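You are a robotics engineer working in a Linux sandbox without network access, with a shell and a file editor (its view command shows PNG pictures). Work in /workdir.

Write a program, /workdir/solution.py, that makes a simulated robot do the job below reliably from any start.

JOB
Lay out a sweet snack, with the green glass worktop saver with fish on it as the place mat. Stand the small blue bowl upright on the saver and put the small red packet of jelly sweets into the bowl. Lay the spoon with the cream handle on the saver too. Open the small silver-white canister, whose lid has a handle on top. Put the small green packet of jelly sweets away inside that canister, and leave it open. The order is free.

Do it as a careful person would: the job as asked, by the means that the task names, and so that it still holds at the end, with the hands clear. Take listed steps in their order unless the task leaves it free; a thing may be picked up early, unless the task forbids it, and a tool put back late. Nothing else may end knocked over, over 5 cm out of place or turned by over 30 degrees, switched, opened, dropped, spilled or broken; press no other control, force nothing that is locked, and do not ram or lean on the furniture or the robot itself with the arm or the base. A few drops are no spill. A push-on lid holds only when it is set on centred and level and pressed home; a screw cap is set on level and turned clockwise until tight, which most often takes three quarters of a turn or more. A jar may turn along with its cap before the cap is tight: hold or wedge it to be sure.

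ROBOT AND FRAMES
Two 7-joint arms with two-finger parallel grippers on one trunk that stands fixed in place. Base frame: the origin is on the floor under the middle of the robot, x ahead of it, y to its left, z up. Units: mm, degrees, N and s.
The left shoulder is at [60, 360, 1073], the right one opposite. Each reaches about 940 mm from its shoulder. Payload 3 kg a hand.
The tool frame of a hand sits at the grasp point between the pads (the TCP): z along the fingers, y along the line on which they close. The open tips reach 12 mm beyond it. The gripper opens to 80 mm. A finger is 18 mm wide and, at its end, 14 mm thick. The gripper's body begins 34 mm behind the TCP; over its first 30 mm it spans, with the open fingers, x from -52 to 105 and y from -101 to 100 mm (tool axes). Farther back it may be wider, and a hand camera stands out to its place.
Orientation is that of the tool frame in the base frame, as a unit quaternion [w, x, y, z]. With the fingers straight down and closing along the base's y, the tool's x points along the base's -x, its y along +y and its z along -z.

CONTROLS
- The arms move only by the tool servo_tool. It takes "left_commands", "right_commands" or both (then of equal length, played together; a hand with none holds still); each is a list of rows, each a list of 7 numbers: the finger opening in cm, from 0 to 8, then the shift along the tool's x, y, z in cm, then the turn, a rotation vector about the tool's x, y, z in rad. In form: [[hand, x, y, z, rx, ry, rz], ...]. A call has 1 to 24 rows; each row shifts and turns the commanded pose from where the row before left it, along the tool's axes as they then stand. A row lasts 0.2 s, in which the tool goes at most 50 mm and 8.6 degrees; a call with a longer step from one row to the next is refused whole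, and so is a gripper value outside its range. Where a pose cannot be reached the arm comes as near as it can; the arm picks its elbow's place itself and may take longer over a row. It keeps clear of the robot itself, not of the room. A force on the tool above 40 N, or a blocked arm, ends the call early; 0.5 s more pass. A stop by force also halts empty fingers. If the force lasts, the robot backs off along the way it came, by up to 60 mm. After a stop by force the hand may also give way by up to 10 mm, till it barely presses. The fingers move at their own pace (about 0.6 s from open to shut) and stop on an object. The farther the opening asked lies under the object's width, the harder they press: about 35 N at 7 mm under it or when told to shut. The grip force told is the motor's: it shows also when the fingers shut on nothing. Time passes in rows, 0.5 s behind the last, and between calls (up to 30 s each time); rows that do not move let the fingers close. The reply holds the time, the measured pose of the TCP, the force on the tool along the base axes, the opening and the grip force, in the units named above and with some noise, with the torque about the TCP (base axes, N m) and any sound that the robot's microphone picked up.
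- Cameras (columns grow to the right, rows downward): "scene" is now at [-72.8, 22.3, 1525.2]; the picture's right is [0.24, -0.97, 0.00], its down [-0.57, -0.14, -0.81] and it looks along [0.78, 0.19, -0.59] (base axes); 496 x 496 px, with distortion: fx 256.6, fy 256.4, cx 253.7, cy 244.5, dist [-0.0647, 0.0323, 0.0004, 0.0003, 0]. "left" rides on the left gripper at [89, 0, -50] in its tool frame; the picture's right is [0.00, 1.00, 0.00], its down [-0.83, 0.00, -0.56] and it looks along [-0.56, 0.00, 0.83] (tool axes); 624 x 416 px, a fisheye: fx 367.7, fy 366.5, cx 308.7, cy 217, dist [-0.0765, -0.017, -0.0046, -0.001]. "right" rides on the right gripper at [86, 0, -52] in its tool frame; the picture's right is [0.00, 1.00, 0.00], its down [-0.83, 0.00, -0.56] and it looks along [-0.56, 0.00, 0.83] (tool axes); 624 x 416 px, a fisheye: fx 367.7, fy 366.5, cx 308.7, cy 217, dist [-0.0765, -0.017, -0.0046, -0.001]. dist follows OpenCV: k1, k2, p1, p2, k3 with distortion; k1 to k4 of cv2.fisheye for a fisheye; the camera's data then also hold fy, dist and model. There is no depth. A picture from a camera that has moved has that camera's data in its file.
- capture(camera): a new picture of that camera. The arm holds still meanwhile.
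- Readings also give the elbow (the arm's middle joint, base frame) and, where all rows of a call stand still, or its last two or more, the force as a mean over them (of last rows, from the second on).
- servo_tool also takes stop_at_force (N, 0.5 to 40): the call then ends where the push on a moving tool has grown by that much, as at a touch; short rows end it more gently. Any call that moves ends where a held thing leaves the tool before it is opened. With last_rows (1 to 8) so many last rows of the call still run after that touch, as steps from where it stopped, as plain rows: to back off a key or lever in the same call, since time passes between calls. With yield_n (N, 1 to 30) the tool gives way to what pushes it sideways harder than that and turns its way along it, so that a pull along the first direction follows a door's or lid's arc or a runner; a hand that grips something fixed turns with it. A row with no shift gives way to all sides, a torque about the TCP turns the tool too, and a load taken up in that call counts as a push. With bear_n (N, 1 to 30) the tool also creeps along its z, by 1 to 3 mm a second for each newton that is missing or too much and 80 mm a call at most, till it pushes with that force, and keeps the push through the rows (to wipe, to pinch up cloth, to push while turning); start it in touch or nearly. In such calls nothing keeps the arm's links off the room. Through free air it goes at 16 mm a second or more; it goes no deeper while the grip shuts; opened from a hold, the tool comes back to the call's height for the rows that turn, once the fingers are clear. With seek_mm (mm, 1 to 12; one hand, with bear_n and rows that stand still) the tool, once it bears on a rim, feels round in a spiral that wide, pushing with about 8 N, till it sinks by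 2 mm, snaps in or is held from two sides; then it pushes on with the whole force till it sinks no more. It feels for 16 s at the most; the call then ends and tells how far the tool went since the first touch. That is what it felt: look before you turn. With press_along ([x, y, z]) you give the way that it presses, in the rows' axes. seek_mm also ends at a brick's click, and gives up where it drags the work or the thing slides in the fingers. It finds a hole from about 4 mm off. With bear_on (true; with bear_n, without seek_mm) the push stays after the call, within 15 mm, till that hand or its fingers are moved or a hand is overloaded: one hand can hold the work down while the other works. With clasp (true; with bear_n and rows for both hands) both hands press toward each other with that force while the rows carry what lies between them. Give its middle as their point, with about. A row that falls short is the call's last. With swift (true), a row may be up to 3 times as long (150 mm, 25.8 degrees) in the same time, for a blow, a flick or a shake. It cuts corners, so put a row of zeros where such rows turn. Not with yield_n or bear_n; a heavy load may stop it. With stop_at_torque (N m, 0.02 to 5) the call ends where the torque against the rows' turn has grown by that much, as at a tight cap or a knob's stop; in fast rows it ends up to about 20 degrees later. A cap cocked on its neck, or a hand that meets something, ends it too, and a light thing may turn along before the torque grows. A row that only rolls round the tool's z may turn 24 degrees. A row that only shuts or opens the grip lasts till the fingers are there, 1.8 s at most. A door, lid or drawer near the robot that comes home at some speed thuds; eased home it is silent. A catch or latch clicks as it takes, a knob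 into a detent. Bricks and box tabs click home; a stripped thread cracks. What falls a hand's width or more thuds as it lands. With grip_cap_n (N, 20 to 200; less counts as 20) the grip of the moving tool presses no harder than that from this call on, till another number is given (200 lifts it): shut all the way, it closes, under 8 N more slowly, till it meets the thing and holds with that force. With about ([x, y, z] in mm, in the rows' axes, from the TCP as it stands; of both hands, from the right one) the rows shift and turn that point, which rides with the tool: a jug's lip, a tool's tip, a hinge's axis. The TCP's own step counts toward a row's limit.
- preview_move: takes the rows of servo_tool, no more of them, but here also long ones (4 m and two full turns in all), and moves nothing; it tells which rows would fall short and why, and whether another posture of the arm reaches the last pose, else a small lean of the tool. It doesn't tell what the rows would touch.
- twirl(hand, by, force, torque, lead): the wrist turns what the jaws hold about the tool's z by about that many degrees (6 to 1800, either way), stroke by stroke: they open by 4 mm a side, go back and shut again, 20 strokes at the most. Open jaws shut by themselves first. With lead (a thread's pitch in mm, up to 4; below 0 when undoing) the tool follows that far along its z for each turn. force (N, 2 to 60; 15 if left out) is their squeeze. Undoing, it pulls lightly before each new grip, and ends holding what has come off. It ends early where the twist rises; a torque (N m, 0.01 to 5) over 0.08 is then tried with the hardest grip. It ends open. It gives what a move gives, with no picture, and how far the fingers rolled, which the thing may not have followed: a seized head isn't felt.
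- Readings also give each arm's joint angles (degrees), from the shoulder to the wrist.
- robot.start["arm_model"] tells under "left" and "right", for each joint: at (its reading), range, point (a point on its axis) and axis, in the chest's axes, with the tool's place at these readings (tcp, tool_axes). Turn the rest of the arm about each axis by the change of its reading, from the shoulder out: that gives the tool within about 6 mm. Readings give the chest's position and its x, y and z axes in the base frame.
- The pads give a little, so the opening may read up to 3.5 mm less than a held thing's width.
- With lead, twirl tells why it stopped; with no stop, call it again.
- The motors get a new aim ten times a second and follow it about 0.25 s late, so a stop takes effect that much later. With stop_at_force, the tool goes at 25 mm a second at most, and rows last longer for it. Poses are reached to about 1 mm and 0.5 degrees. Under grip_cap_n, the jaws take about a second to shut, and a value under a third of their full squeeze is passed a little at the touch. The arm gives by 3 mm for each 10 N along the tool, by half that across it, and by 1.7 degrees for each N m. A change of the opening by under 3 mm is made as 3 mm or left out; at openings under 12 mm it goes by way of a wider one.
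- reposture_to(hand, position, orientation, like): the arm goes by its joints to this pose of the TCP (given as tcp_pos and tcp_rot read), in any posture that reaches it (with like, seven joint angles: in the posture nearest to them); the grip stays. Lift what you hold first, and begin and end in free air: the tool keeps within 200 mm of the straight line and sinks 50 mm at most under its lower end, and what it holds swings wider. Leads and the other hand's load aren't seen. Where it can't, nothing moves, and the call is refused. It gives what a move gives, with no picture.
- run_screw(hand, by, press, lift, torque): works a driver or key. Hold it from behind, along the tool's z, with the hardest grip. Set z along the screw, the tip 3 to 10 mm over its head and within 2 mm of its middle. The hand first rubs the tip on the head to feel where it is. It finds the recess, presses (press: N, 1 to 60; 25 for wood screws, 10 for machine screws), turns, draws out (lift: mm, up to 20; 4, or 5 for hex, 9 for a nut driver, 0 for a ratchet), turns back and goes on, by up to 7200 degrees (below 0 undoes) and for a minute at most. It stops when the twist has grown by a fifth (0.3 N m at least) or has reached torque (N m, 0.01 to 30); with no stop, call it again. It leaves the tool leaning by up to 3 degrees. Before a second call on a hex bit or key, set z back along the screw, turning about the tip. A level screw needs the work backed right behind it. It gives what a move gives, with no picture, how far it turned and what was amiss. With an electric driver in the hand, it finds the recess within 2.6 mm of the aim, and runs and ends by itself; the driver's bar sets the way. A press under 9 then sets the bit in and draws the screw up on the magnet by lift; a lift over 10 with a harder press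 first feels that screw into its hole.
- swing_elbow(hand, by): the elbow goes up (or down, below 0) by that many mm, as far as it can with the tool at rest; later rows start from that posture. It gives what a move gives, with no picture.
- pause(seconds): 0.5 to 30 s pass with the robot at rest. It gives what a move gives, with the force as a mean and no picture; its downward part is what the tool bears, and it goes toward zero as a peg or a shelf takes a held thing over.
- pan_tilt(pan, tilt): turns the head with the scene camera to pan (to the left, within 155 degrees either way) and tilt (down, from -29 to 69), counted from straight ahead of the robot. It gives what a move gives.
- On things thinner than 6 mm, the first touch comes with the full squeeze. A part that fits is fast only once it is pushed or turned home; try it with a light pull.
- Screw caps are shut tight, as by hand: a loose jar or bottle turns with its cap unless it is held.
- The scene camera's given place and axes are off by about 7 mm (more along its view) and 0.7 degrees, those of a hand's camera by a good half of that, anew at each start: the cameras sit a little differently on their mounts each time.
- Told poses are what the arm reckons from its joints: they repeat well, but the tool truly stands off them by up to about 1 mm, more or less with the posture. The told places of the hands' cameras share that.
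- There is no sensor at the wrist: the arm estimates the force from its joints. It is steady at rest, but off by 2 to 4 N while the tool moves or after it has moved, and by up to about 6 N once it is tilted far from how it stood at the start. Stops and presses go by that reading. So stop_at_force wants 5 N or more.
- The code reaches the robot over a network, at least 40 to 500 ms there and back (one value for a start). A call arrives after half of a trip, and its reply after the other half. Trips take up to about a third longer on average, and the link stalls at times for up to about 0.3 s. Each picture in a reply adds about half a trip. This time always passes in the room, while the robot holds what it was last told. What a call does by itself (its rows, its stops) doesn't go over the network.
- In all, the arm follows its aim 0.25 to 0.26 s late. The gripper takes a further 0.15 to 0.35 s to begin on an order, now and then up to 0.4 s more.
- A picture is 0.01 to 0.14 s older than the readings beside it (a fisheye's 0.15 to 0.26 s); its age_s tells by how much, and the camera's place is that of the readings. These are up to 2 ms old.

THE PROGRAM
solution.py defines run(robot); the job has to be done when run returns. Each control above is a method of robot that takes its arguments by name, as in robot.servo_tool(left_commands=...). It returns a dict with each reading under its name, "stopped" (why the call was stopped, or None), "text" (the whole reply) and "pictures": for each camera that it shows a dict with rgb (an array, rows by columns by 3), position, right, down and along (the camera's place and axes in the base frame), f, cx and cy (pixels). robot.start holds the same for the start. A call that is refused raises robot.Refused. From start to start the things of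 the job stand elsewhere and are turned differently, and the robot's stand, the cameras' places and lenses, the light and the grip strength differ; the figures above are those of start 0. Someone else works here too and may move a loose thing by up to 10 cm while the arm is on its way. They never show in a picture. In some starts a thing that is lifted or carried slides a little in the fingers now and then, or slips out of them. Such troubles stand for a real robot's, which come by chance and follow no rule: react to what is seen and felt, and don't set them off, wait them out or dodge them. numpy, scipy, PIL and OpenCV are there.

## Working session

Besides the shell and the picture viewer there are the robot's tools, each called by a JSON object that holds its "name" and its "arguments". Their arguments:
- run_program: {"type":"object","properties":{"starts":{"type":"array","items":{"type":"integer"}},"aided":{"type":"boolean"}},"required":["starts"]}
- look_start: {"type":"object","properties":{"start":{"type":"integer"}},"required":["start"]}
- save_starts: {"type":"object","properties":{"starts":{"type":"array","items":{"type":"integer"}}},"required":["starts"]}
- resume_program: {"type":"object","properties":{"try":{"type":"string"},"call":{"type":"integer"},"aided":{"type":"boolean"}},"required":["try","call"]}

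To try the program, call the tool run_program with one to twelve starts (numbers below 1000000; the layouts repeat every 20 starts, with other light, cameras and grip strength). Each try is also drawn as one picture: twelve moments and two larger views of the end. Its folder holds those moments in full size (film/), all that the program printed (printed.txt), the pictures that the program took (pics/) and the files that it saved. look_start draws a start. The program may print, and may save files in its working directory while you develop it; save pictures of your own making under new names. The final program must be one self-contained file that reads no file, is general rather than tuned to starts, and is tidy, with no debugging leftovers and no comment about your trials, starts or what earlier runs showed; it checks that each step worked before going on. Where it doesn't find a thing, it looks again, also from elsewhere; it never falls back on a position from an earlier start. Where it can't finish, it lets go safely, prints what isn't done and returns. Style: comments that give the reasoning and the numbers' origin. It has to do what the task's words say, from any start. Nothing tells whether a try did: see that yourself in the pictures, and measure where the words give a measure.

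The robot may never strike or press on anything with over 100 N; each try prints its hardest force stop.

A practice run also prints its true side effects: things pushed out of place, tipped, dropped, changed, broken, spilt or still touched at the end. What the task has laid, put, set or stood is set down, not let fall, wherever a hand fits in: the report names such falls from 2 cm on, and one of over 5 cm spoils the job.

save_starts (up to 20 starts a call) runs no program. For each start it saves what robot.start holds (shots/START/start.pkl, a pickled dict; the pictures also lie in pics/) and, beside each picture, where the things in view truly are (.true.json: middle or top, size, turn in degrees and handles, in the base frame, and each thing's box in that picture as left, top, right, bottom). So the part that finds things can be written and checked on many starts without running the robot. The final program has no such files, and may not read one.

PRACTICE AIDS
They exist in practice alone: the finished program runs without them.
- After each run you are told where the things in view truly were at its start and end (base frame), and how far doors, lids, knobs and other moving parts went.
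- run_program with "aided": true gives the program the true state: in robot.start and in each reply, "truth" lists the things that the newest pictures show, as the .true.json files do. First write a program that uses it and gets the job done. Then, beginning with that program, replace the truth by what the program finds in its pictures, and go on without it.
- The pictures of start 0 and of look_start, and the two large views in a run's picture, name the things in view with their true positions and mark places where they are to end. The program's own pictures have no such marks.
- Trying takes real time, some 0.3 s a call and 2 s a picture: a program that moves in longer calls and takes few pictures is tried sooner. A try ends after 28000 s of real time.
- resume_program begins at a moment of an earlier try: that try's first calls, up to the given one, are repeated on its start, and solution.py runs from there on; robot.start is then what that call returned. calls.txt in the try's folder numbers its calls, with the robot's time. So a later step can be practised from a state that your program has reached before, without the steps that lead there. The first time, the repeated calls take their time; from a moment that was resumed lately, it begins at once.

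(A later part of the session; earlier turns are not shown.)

```bash
cd /workdir; ls; wc -l src/*; cat dev/build.sh; cat src/a_head.py
```

```text
dev
old
pics
runs
shots
solution.py
src
start0
v
  240 src/a_head.py
  379 src/b_see.py
  152 src/c_arm.py
  299 src/d_plan.py
  318 src/e_job.py
 1388 total
#!/bin/bash
# build.sh final | dev HELP VERBOSE
cd /workdir
cat src/*.py > solution.py
if [ "$1" = dev ]; then
  { echo; echo "HELP=$2; VERBOSE=$3; LAY=$(cat dev/layouts.json)"; cat dev/truthlib.py dev/wrap.py; } >> solution.py
fi
python3 -m py_compile solution.py && rm -rf __pycache__
"""Lay out a snack on the worktop saver and put the spare packet away in the canister.

Things are found in the hand cameras by fitting their known shapes to their colours.  A small
planner picks the hand, the grasp and the way from a model of the arm's reach and of the hand's
outline.  Every step is judged from a new picture and done again if it did not work.
Units are mm, degrees and N, in the base frame.
"""
import heapq
import time
from collections import ChainMap, namedtuple
from contextlib import suppress
from functools import lru_cache, partial
from itertools import islice, product

import cv2
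import numpy as np
from scipy.ndimage import map_coordinates
from scipy.optimize import minimize
from scipy.spatial.transform import Rotation

# ---------------------------------------------------------------- the things, as measured

TOP = 910.0                          # height of the worktop
SAVER = (270.0, 400.0, 6.0)
PACKET = (85.0, 60.0, 30.0)
SPOON = (181.0, 32.0, 9.0)           # x runs toward the scoop
HANDLE = (88.0, 13.0, 9.0)           # the spoon's cream half
BOWL = (150.0, 150.0, 56.0)
BOWL_WALL = ((0, 3), (36, 4), (57, 20), (72, 53))       # radius and height of its middle line
BOWL_FLARE = 21.0                    # lean of that wall at the rim
BOWL_SEAT = 20.0                     # a packet lodges so high up the wall
CANISTER = (106.0, 106.0, 135.0)
CANISTER_WALL = ((0, 1), (52, 1), (52, 134))
RIM = TOP + CANISTER[2]
LID = (112.0, 112.0, 44.0)           # with its knob
LID_SKIRT = 14.0                     # so far it reaches down over the canister
LID_DOME = 26.0                      # height without the knob
KNOB = (22.0, 22.0, 12.0)
BOTTLE_TOP = (32.0, 32.0, 30.0)
JAR = (100.0, 100.0, 150.0)          # the glass jar with the wooden lid


class Setback(Exception):
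    """A step went otherwise than planned."""


class Impasse(Setback):
    """A step cannot be done until other things have been moved."""


# ---------------------------------------------------------------- geometry

def turn(axis, degrees):
    """Rotation matrix about x (0), y (1) or z (2); for an array of angles, one for each."""
    angle = np.radians(np.asarray(degrees, float))
    i, j = (axis + 1) % 3, (axis + 2) % 3
    m = np.zeros(angle.shape + (3, 3))
    m[..., axis, axis] = 1
    m[..., i, i] = m[..., j, j] = np.cos(angle)
    m[..., j, i] = np.sin(angle)
    m[..., i, j] = -np.sin(angle)
    return m


def heading(vector):
    return np.degrees(np.arctan2(vector[..., 1], vector[..., 0]))


def toward(degrees):
    return turn(2, degrees)[..., 0]


def wrap(degrees):
    return (degrees + 180) % 360 - 180


def length(vectors):
    return np.linalg.norm(vectors, axis=-1)


def unit(vectors):
    return vectors / (length(vectors)[..., None] + 1e-9)


def apart(one, other):
    """Distance between the middles of two solids, seen from above."""
    return length(one.centre[:2] - other.centre[:2])


def without(things, name):
    return {key: solid for key, solid in things.items() if key != name}


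def ramp(values, zero, one):
    return np.clip((values - zero) / (one - zero), 0, 1)


def grid(*ranges):
    """Every combination of the values, as one flat array for each range."""
    return [a.ravel().astype(float) for a in np.meshgrid(*ranges, indexing="ij")]


UP = np.array([0.0, 0.0, 1.0])
DOWN = np.diag([1.0, -1.0, -1.0])        # tool axes with the fingers down and the camera ahead


def tool_axes(pose):
    """A pose is (x, y, z, yaw, tilt, roll).  Yaw is where the hand's camera side faces, tilt
    swings the fingers toward that side, and roll swings them along the line they close on."""
    return turn(2, pose[..., 3]) @ turn(1, -pose[..., 4]) @ turn(0, pose[..., 5]) @ DOWN


def carried(points, poses):
    """Points of the tool frame in the base frame, at each pose."""
    return poses[..., None, :3] + points @ np.swapaxes(tool_axes(poses), -1, -2)


def shifted(pose, up=0.0, back=0.0):
    """The pose raised, and drawn back along the fingers."""
    out = np.array(pose, float)
    out[..., :3] -= back * tool_axes(out)[..., 2]
    out[..., 2] += up
    return out


class Solid:
    """A box, or a cylinder about its own z.  A vessel has the section of its wall as well."""
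    CUBE = np.array(list(product((-1.0, 1.0), repeat=3)))
    DRUM = np.array([(np.cos(a), np.sin(a), z) for z in (-1, 1) for a in np.arange(24) * np.pi / 12])

    def __init__(self, centre, size, axes=np.eye(3), rounded=False, wall=None):
        self.centre = np.array(centre, float)
        self.size = np.array(size, float)
        self.axes = axes
        self.rounded = rounded
        self.wall = wall

    @classmethod
    def standing(cls, x, y, foot, size, yaw=0.0, **kind):
        return cls((x, y, foot + size[2] / 2), size, turn(2, yaw), **kind)

    @classmethod
    def between(cls, low, high):
        return cls(np.add(low, high) / 2, np.abs(np.subtract(high, low)))

    @property
    def yaw(self):
        return heading(self.axes[:, 0])

    @property
    def foot(self):
        return self.corners()[:, 2].min()

    @property
    def top(self):
        return self.corners()[:, 2].max()

    def moved(self, centre, axes):
        return Solid(centre, self.size, axes, self.rounded, self.wall)

    def out_of(self, pose):
        """This solid, given in the tool frame, with the tool at that pose."""
        axes = tool_axes(pose)
        return self.moved(pose[:3] + axes @ self.centre, axes @ self.axes)

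    def into(self, pose):
        axes = tool_axes(pose).T
        return self.moved(axes @ (self.centre - pose[:3]), axes @ self.axes)

    def footed(self, up):
        """The same box with its axes renamed, so that z is the one nearest to `up`."""
        order = np.roll([0, 1, 2], 2 - np.abs(up @ self.axes).argmax())
        axes = self.axes[:, order]
        return Solid(self.centre, self.size[order], axes if up @ axes[:, 2] > 0 else axes @ DOWN, self.rounded, self.wall)

    def upper_face(self, border=0.0):
        size = (*self.size[:2] - 2 * border, 1)
        return Solid(self.centre + self.axes[:, 2] * self.size[2] / 2, size, self.axes, self.rounded)

    def corners(self):
        return self.centre + ((self.DRUM if self.rounded else self.CUBE) * self.size / 2) @ self.axes.T

    def skin(self):
        """Points on the surface: 6 mm apart along the edges, which hit first, and 18 on the faces."""
        points = []
        for spacing, sides in ((6, 2), (18, 1)):
            ticks = np.column_stack(grid(*(np.linspace(-1, 1, int(s // spacing) + 2) for s in self.size)))
            points.append(ticks[(np.abs(ticks) == 1).sum(1) >= sides])
        points = np.vstack(points)
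        if self.rounded:
            points[:, :2] = unit(points[:, :2]) * np.abs(points[:, :2]).max(1, keepdims=True)
        return self.centre + (points * self.size / 2) @ self.axes.T

    def distance(self, points):
        """Signed distance of points from the surface."""
        x, y, z = np.moveaxis((points - self.centre) @ self.axes, -1, 0)
        a, b, c = self.size / 2
        if self.wall is not None:
            section = np.hypot(x, y) + 1j * (z + c)
            joints = [complex(*point) for point in self.wall]
            nearest = [p + (q - p) * np.clip(((section - p) / (q - p)).real, 0, 1) for p, q in zip(joints, joints[1:])]
            return np.abs(section - np.array(nearest)).min(0) - (a - self.wall[-1][0])
        gaps = (np.hypot(x, y) - a, abs(z) - c) if self.rounded else (abs(x) - a, abs(y) - b, abs(z) - c)
        return np.sqrt(sum(np.maximum(g, 0) ** 2 for g in gaps)) + np.minimum(np.maximum.reduce(gaps), 0)

    def inset(self, points):
        """How far points lie inside the outline, seen from above; below 0 for those outside."""
        return -Solid(self.centre, (*self.size[:2], 1e4), self.axes, self.rounded).distance(points)


def finger_parts(opening):
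    """Pad, bend and root of both fingers in the tool frame: they thicken outward to 26 mm."""
    spans = ((0, 15, 12, -6), (7, 22, -6, -14), (13, 26, -14, -34))
    return [Solid.between((-9, side * (opening / 2 + inner), front), (9, side * (opening / 2 + outer), back))
            for side in (-1, 1) for inner, outer, front, back in spans]


# The rest of the hand in the tool frame: shell, the small box on its back, camera with its stalk.
SHELL = Solid.between((-21, -101, -34), (21, 101, -114))
HAND_PARTS = (SHELL, Solid.between((-54, -22, -44), (-21, 22, -88)), Solid.between((21, -20, -39), (109, 20, -90)))


@lru_cache(maxsize=None)
def hand_skin(opening):
    return np.vstack([part.skin() for part in (*finger_parts(opening), *HAND_PARTS)])


def fixtures(x, y):
    """The white worktop and what stands round it, measured from its near right corner."""
    return {
        "worktop": Solid.between((x, y, 0), (x + 620, y + 800, TOP)),
        "counter": Solid.between((x, y - 260, 0), (x + 620, y + 1400, TOP)),
        "scale": Solid.between((x + 18, y - 220, TOP), (x + 260, y - 57, TOP + 42)),
        "large wipes": Solid.between((x + 80, y - 195, TOP), (x + 275, y - 76, TOP + 72)),
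        "small wipes": Solid.between((x + 120, y - 180, TOP), (x + 265, y - 90, TOP + 103)),
        "bottles": Solid.between((x + 260, y - 160, TOP), (x + 385, y - 56, TOP + 180)),
        "crock": Solid.standing(x + 512, y - 83, TOP, (310, 310, 350), rounded=True),
        "kettle": Solid.standing(x + 117, y + 1014, TOP, (240, 240, 260), rounded=True),
        "cupboard": Solid.between((x + 290, y + 455, TOP + 515), (x + 620, y + 1400, TOP + 1200)),
    }
```

```bash
cd /workdir; cat src/b_see.py
```

```text
# ---------------------------------------------------------------- seeing

# The gain of a fit is the evidence that it explains, in pixels.  Its merit is the mean evidence
# within it less that in a band round it.  `shown` is the share of it that is in view.
Fit = namedtuple("Fit", "solid gain merit shown")


def fisheye(picture, directions):
    """Pixels of a hand camera for directions in the base frame."""
    x, y, z = np.moveaxis(directions @ np.array([picture["right"], picture["down"], picture["along"]]).T, -1, 0)
    radius = np.hypot(x, y) + 1e-9
    angle = np.arctan2(radius, z)
    scale = angle * np.polyval([*picture["dist"][::-1], 1], angle * angle) / radius
    return np.stack([picture["f"] * scale * x + picture["cx"], picture["fy"] * scale * y + picture["cy"]], -1)


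def mounting_error(picture, pose, opening):
    """Shift of a hand camera from its told place, in tool axes.

    The black pads are in every picture and their place is known, so the camera is shifted until
    their outline lies on the dark-to-light edges.  That ties it to the very point that grasps.
    """
    edges = (((9, 1.5, 9.7), (9, 9.6, 9.7), (0, 0, 1), 5),           # from, to, outward, samples
             ((9, 9.6, 9.7), (9, 9.6, -4.4), (0, 1, 0), 8),
             ((9, 9.6, -4.4), (-9, 8.8, -5.1), (0, 1, 0), 8),
             ((-9, 8.8, -5.1), (-9, 1.5, -5.1), (-1, 0, 0), 5))
    points = np.vstack([np.linspace(a, b, n + 2)[1:-1] for a, b, _, n in edges]) + (0, opening / 2, 0)
    outward = np.vstack([np.tile(out, (n, 1)) for _, _, out, n in edges])
    points, outward = (np.vstack([v, v * (1, -1, 1)]) for v in (points, outward))
    light = np.log(picture["rgb"].mean(2) + 20)

    def light_at(spots, shifts):
        uv = fisheye(picture, carried(spots - shifts[:, None], pose) - picture["position"])
        return map_coordinates(light, [uv[..., 1], uv[..., 0]], order=1, mode="nearest")

    best = np.zeros(3)
    for span, count, across in ((12, 17, 1.2), (1.5, 7, 0.5), (0.5, 7, 0.35)):
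        shifts = best + np.array(list(product(np.linspace(-span, span, count), repeat=3)))
        step = light_at(points + across * outward, shifts) - light_at(points - across * outward, shifts)
        best = shifts[np.clip(step, -1, 1).mean(1).argmax()]
    return best


class View:
    """A hand picture with its fisheye undone, so that straight edges are straight.

    Colours are logarithms taken against the white worktop, which cancels brightness and cast:
    light is log G, red is log R/G and blue is log B/G.
    """
    FOCAL, MIDDLE = 300.0, np.array([400, 300])       # pixels: holds the whole picture

    def __init__(self, picture, pose, opening, shift):
        self.eye = picture["position"] + tool_axes(pose) @ shift
        self.axes = np.array([picture["right"], picture["down"], picture["along"]]).T
        rgb = cv2.GaussianBlur(picture["rgb"].astype(np.float32), (0, 0), 0.7)
        rows, cols = np.indices(rgb.shape[:2])
        clear = (np.hypot(cols - picture["cx"], rows - picture["cy"]) < 0.9 * picture["f"]).astype(np.uint8)
        for part in finger_parts(opening):
            uv = fisheye(picture, carried(part.corners(), pose) - self.eye)
            cv2.fillPoly(clear, [cv2.convexHull(uv.round().astype(np.int32))], 0)
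        uv = fisheye(picture, carried(np.linspace((22, -101, -34), (22, 101, -34), 15), pose) - self.eye)
        cv2.fillPoly(clear, [np.vstack([uv, uv[[-1, 0]] + (0, 999)]).round().astype(np.int32)], 0)     # the shell
        clear = cv2.erode(clear, np.ones((7, 7), np.uint8), borderValue=0)

        # The mapping is smooth, so every fourth pixel of it is enough.
        coarse = np.dstack(np.meshgrid(*(np.arange(half // 2) * 4 + 1.5 for half in self.MIDDLE)))
        source = cv2.resize(fisheye(picture, self.rays(coarse)).astype(np.float32), None, fx=4, fy=4)
        self.valid = cv2.remap(clear, source, None, cv2.INTER_NEAREST) > 0
        self.covered = np.zeros_like(self.valid)      # where a known thing may hide what is behind it
        r, g, b = cv2.split(np.log(cv2.remap(rgb, source, None, cv2.INTER_LINEAR) + 8))
        colour = np.dstack([g, r - g, b - g])
        self.light, self.red, self.blue = cv2.split(colour - self.white(colour[2::4, 2::4], coarse))

    def white(self, colour, pixels):
        """The worktop's colour, from the stretch that it takes up wherever the robot stands.

        Beyond that lie the beige tops, which pass for grey under a bluish cast.
        """
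        usual = np.float32([5.15, 0.04, 0.0])
        x, y = cv2.split(self.places(pixels, TOP))
        grey = self.valid[2::4, 2::4] & (np.abs(colour - usual) < (0.85, 0.15, 0.15)).all(2)
        for chosen in (grey & (x > 585) & (y > -220) & (y < 475), grey):
            if chosen.sum() > 300:
                return np.median(colour[chosen], axis=0)
        return usual

    def rays(self, pixels):
        flat = (pixels - self.MIDDLE) / self.FOCAL
        return np.concatenate([flat, np.ones_like(flat[..., :1])], -1) @ self.axes.T

    def pixels(self, points):
        local = (points - self.eye) @ self.axes
        return self.MIDDLE + self.FOCAL * local[..., :2] / np.maximum(local[..., 2:], 5)

    def places(self, pixels, height):
        """Where the rays of these pixels come down to that height."""
        rays = self.rays(pixels)
        return self.eye[:2] + rays[..., :2] * (self.eye[2] - height) / np.maximum(-rays[..., 2:], 0.01)

    def outline(self, solid, rim=0):
        """Window of the view round a solid, the share of each pixel it covers, its whole area."""
        hull = cv2.convexHull(self.pixels(solid.corners()).astype(np.float32))[:, 0]
        low = np.clip(hull.min(0).astype(int) - 1 - rim, 0, 2 * self.MIDDLE - 1)
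        high = np.clip(hull.max(0).astype(int) + 3 + rim, low + 1, 2 * self.MIDDLE)
        zoom = int(np.clip(400 // (high - low).max(), 1, 8))      # drawing adds half a pixel all round
        mask = np.zeros(zoom * (high - low)[::-1], np.uint8)
        cv2.fillConvexPoly(mask, (((hull - low + 0.5) * zoom - 0.5) * 16).astype(np.int32), 255, cv2.LINE_AA, 4)
        mask = cv2.resize(mask, (high - low).tolist(), interpolation=cv2.INTER_AREA) * np.float32(1 / 255)
        return np.s_[low[1]:high[1], low[0]:high[0]], mask, cv2.contourArea(hull)

    def footprint(self, solid):
        """The pixels that a solid takes up, if there is one, and three more all round."""
        out = np.zeros_like(self.valid)
        if solid and (solid.centre - self.eye) @ self.axes[:, 2] > 0:
            window, mask, _ = self.outline(solid, 3)
            out[window] = cv2.dilate(mask, np.ones((7, 7), np.uint8)) > 0
        return out

    def hide(self, solid):
        self.valid &= ~self.footprint(solid)

    def cover(self, solids):
        self.covered = np.any([np.zeros_like(self.valid), *map(self.footprint, solids)], 0)

    def mean(self, values, solid, counted=None):
        """Mean of the values over what shows of a solid, and the share of it that shows."""
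        window, mask, area = self.outline(solid)
        mask *= (self.valid if counted is None else counted)[window]
        return float((values[window] * mask).sum() / (mask.sum() + 1e-6)), float(mask.sum() / (area + 1e-6))

    def blobs(self, evidence):
        marked = cv2.morphologyEx(((evidence > 0.5) & self.valid).astype(np.uint8), cv2.MORPH_CLOSE, np.ones((5, 5)))
        return [cv2.convexHull(contour) for contour in cv2.findContours(marked, cv2.RETR_EXTERNAL, cv2.CHAIN_APPROX_SIMPLE)[0]
                if cv2.contourArea(contour) > 40]

    def fit(self, evidence, blob, shape, start, steps):
        """Move shape(*values) until it covers the most evidence and the least else.

        Print and glints leave gaps within the blob, which count for nothing.  Sides that are seen
        aslant mirror the worktop, so gaps there count little.
        """
        within = cv2.fillConvexPoly(np.zeros(evidence.shape, np.uint8), blob, 1)
        within = cv2.erode(within, np.ones((3, 3))).astype(np.float32)
        counted = self.valid & (~self.covered | (evidence + within > 0.5))
        gain = (np.maximum(2 * evidence, within) - 1) * counted
        loss = 0.85 * np.minimum(gain, 0)
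        gain -= loss

        def total(values, solid):
            window, mask, _ = self.outline(solid)
            return float((values[window] * mask).sum())

        def cost(values):
            solid = shape(*values)
            return -total(gain, solid) - total(loss, solid.upper_face())

        simplex = np.vstack([start, start + np.diag(steps)])
        options = {"initial_simplex": simplex, "xatol": 0.3, "fatol": 1e9, "maxfev": 160}
        best = minimize(cost, start, method="Nelder-Mead", options=options)
        solid = shape(*best.x)
        window, mask, _ = self.outline(solid, 8)
        band = (cv2.dilate(mask, np.ones((15, 15))) - cv2.dilate(mask, np.ones((3, 3)))) * self.valid[window]
        filled = np.maximum(evidence, 0.8 * within)
        whole, shown = self.mean(filled, solid, counted)
        inside = 0.3 * whole + 0.7 * self.mean(filled, solid.upper_face(), counted)[0]
        return Fit(solid, -best.fun, inside - float((evidence[window] * band).sum() / (band.sum() + 1e-6)), shown)

    def fits(self, evidence, blob, shape, allowed, least_shown):
        """Fits of a shape, which is a function of x, y and yaw, to a blob of about its size."""
        sample = shape(*self.places(blob[:, 0].mean(0), TOP), 0)
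        (x, y), _, yaw = cv2.minAreaRect(self.places(blob[:, 0], sample.centre[2]).astype(np.float32))
        ratio = cv2.contourArea(blob) / (self.outline(shape(x, y, yaw))[2] + 1e-6)
        if not (0.5 * least_shown < ratio < 3.5 and allowed(x, y)):
            return []
        step = sample.size[:2].min() / 8 + 1
        if sample.rounded:
            return [self.fit(evidence, blob, partial(shape, yaw=0), np.array([x, y]), (step, step))]
        turns = (0, 45, 90, 135) if sample.size[2] > 20 else (0, 90)      # a tall box's blob hardly tells its turn
        return [self.fit(evidence, blob, shape, np.array([x, y, yaw + t]), (step, step, 10)) for t in turns]

    def finds(self, evidence, shapes, allowed, least_merit, least_shown):
        """The shapes that explain blobs of evidence, best first.

        The first shape is the expected one: another must show almost whole and fit clearly better.
        """
        good = []
        for blob in self.blobs(evidence):
            expected, *others = (self.fits(evidence, blob, shape, allowed, least_shown) for shape in shapes)
            odd = [fit._replace(gain=0.95 * fit.gain) for fit in sum(others, []) if fit.shown > 0.93]
            best = max(expected + odd, key=lambda fit: fit.gain, default=None)
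            if best and best.merit > least_merit and best.shown > least_shown:
                good.append(best)
        return [fit.solid for fit in sorted(good, key=lambda fit: -fit.merit)]

    # Each limit below lies about midway between a thing's colour and that of what lies around it.

    def reddish(self):
        """Wood and the floor are red too, but lack blue."""
        return ramp(self.red, 0.35, 0.75) * ramp(self.red + self.blue, 0.15, 0.45)

    def greenish(self):
        """The packet's leaf green: the saver's green has far more blue in it."""
        return ramp(self.red, -0.2, -0.45) * ramp(self.blue, -0.36, -0.56)

    def sea_green(self):
        return ramp(self.red, -0.08, -0.2) * ramp(self.blue, -0.62, -0.48) * ramp(self.light, -1.8, -1.4)

    def navy(self):
        """The bowl's inside, which is nearly black at the bottom.  The saver's blue fish has less red."""
        tinge = np.where(self.light < -1.3, 0.25, 0.0)
        return ramp(self.blue - self.red + tinge, 0.3, 0.6) * ramp(self.blue + self.red, -0.45, -0.2)

    def wooden(self):
        """Brown reflections in steel are duller and darker."""
        return (ramp(3 * (self.red - self.blue) + self.light, 0.7, 1.2) * ramp(self.red, 0.1, 0.2)
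                * ramp(self.red, 0.9, 0.7) * ramp(self.blue, -0.15, -0.3))

    def cream(self, saver):
        """A little yellower than the white around it, or than plain white where it lies on green."""
        def around(values, scale):
            return cv2.medianBlur(np.clip(values * scale + 128, 0, 255).astype(np.uint8), 91) / np.float32(scale) - 128 / scale

        on_white = (around(self.red, 400) > -0.12) & ~self.footprint(saver)
        red, blue = (values - around(values, 400) * on_white for values in (self.red, self.blue))
        return (ramp(-blue - red, 0.01, 0.06) * ramp(blue, -0.04, -0.11) * ramp(red, -0.1, -0.02)
                * ramp(self.red, 0.26, 0.17) * ramp(self.light - around(self.light, 50), -0.25, -0.08))

    def grey(self):
        return ramp(np.abs(self.red - self.blue), 0.3, 0.18) * ramp(self.light, -1.2, -0.9)


def find_corner(view):
    """Near right corner of the white worktop, or None.

    Its front edge and its seam with the beige top are the longest lines along which a wide
    expanse of white gives way to a warmer colour.  Either may be partly hidden.
    """
    xs, ys = np.arange(380, 900, 2.0), np.arange(-520, 300, 2.0)
    uv = view.pixels(np.column_stack(grid(xs, ys, [TOP]))).reshape(len(xs), len(ys), 2).astype(np.float32)
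    plain = view.valid & (view.red > -0.25) & (view.reddish() < 0.3)
    warmth = np.where(plain, view.red - view.blue, np.float32("nan"))
    warmth = cv2.remap(warmth, uv, None, cv2.INTER_LINEAR, borderValue=np.nan)
    corner = []
    for ticks, rows in ((xs, warmth), (ys, warmth.T)):
        at = {mm: rows[30 + mm // 2:len(rows) - 31 + mm // 2] for mm in (-20, -4, 4, 20, 60)}      # so far inside
        edge = (ramp(at[-4] - at[4], 0, 0.3) * ramp(at[-20] - at[20], 0.05, 0.15)
                * ramp(np.maximum(abs(at[20]), abs(at[60])), 0.35, 0.25))
        lengths = 2 * np.nansum(edge, 1)
        if lengths.max() < 90:        # mm; a packet's edge is shorter
            return None
        corner.append(ticks[30 + lengths.argmax()])
    return corner


def find_mouth(view, last):
    """The open canister, or None: a ring of its rim's size that is dark within and light without."""
    light = np.where(view.valid & ~view.covered, view.light, np.float32("nan"))
    ring = toward(np.arange(0, 360, 7.5))
    best = np.array([*last.centre[:2], RIM])
    for span, step, across in ((160, 4, 5.0), (5, 1, 2.5)):
        spots = best + np.column_stack(grid(*2 * [np.arange(-span, span + 1, step)], [0]))
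        rings = (view.pixels(spots[:, None] + (CANISTER_WALL[-1][0] + side) * ring) for side in (-across, across))
        inner, outer = (cv2.remap(light, uv.astype(np.float32), None, cv2.INTER_LINEAR, borderValue=np.nan) for uv in rings)
        edge = np.clip((outer - inner) / 0.7, -1, 1)
        # A whole ring gets 0.87 and a third of one 0.69, which will do only at the place where it was.
        merit = np.nan_to_num(edge).mean(1) / (np.isfinite(edge).mean(1) + 0.15)
        merit += 0.1 * (length(spots[:, :2] - last.centre[:2]) < 15)
        best = spots[merit.argmax()]
    return last.moved((*best[:2], last.centre[2]), last.axes) if merit.max() > 0.72 else None


def whole_spoon(view, last, handle):
    """The spoon to a handle, or None.  Steel takes on any colour, but its neck stands out as a ridge."""
    colour = np.dstack([view.light, 2 * view.red, 2 * view.blue])
    along, across = grid(np.arange(50, 86, 2), np.arange(-12, 13))
    options = []
    for yaw in (handle.yaw, handle.yaw + 180):
        spots = handle.centre + np.column_stack([along, across, 0 * along]) @ turn(2, yaw).T
        uv = view.pixels(spots).reshape(-1, 25, 2).astype(np.float32)
        strip = cv2.remap(colour, uv, None, cv2.INTER_LINEAR)
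        sides = [length(strip[:, 7:18] - side.mean(1, keepdims=True)) for side in (strip[:, :4], strip[:, -4:])]
        shown = cv2.remap(view.valid.astype(np.uint8), uv, None, cv2.INTER_NEAREST).min(1)
        ridge = np.mean(ramp(np.minimum(*sides).max(1), 0.08, 0.3) * shown)
        spoon = Solid(handle.centre + (SPOON[0] - HANDLE[0]) / 2 * toward(yaw), SPOON, turn(2, yaw))
        familiar = last is not None and apart(spoon, last) < 15 and abs(wrap(yaw - last.yaw)) < 15
        options.append((ridge + 0.6 * familiar, spoon))
    merit, spoon = max(options, key=lambda option: option[0])
    return spoon if merit > 0.5 else None


LOOSE = ("canister", "lid", "jar", "bowl", "red packet", "green packet")       # these may hide lower things
PACKETS = {"red packet": View.reddish, "green packet": View.greenish}
LIES = (PACKET, (PACKET[0], PACKET[2], PACKET[1]), (PACKET[1], PACKET[2], PACKET[0]))     # flat, on edge, on end


def is_open(things):
    return "canister" in things and ("lid" not in things or things["lid"].foot < RIM - 50)


def sightings(view, known, held, lost):
    """The things that a view shows well, by name.  Unless lost, each is sought near its last place."""
    found = {}
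    things = ChainMap(found, without(known, held))

    def over(name, x, y, beyond=0.0):
        return name in things and things[name].inset(np.array([x, y, TOP])) > -beyond

    def seek(name, evidence, shapes, least_merit, least_shown, whole=lambda part: part):
        def allowed(x, y):
            if name in known and name not in lost and not over(name, x, y, 110):
                return False
            # Only the packets' colours are not mimicked by the beige tops or by the back row.
            return over("worktop", x, y, 100) if name in PACKETS else over("worktop", x, y, -10) and (x < 1020 or name == "jar")

        if name != held:
            height = shapes[0](0, 0, 0).top + 10
            view.cover(things[key] for key in LOOSE if key != name and key in things and things[key].top > height)
            parts = view.finds(evidence, shapes, allowed, least_merit, least_shown)
            found.update((name, solid) for solid in islice(filter(None, map(whole, parts)), 1))

    def ground(x, y):
        return TOP + SAVER[2] * over("saver", x, y)

    def bed(x, y):
        return things["bowl"].foot + BOWL_SEAT if over("bowl", x, y, -35) else ground(x, y)

    def box(size, floor=ground):
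        return lambda x, y, yaw: Solid.standing(x, y, floor(x, y), size, yaw)

    def disc(diameter, height, floor=lambda x, y: TOP, thickness=1):
        size = (diameter, diameter, thickness)
        return lambda x, y, yaw: Solid.standing(x, y, floor(x, y) + height - thickness, size, rounded=True)

    def drum(size, wall=None):
        return lambda top: Solid.standing(*top.centre[:2], top.top - size[2], size, rounded=True, wall=wall)

    def lid_under(knob):
        lid = Solid.standing(*knob.centre[:2], knob.top + 3 - LID[2], LID, rounded=True)
        greyness, shown = view.mean(view.grey(), lid.upper_face(4))
        return lid if greyness > 0.75 and shown > 0.4 else None

    if "worktop" not in known:
        corner = find_corner(view)
        if corner is None:
            return found
        found.update(fixtures(*corner))

    wooden, least_shown = view.wooden(), 0.2 if held in PACKETS else 0.65     # a packet hides most of the bowl
    seek("jar", wooden, [disc(JAR[0], JAR[2], thickness=20)], 0.75, 0.6, drum(JAR))
    seek("bowl", view.navy(), [disc(147, BOWL[2], ground)], 0.6, least_shown, drum(BOWL, BOWL_WALL))
    if view.eye[2] > TOP + 350:       # from lower down too few of its edges show
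        seek("saver", view.sea_green(), [box(SAVER, lambda x, y: TOP)], 0.6, 0.7)
    cream = view.cream(things.get("saver"))
    if "bowl" in things:              # the glare on a packet in it is cream too
        cream *= ~view.footprint(things["bowl"].upper_face())
    seek("spoon", cream, [box(HANDLE)], 0.55, 0.75, partial(whole_spoon, view, known.get("spoon")))
    view.cover(things[name] for name in {"bowl"} & things.keys())      # it is a dark ring too
    if "canister" in known and (canister := find_mouth(view, known["canister"])):
        found["canister"] = canister

    # A packet fills nearly a third of the bowl's mouth, and at least a twentieth of the canister's.
    for name, vessel, share in (("red packet", "bowl", 0.15), ("green packet", "canister", 0.03)):
        evidence = PACKETS[name](view)
        if name != held and vessel in things and np.prod(view.mean(evidence, things[vessel].upper_face(4))) > share:
            found[name] = Solid(things[vessel].centre, (PACKET[1], PACKET[1], PACKET[2]), rounded=True)
        else:
            lies = sorted(LIES, key=lambda lie: name in known and lie != tuple(known[name].size))
            seek(name, evidence, [box(lie, bed) for lie in lies], 0.65, 0.7)

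    for name in {"red packet", "spoon"} & things.keys():      # parts of them could pass for the small things below
        view.hide(things[name])
    seek("bottle top", view.reddish(), [disc(BOTTLE_TOP[0], 30, ground, 30)], 0.7, 0.9)
    lidless = "canister" in found or is_open(things)          # the knob alone would not tell its height
    knob = disc(21, LID[2] - 3, ground if lidless else lambda x, y: RIM - LID_SKIRT, 6)
    seek("lid", wooden, [knob], 0.55, 0.9, lid_under)
    if "lid" in found and not lidless:
        found["canister"] = Solid.standing(*found["lid"].centre[:2], TOP, CANISTER, rounded=True, wall=CANISTER_WALL)
    return found
```

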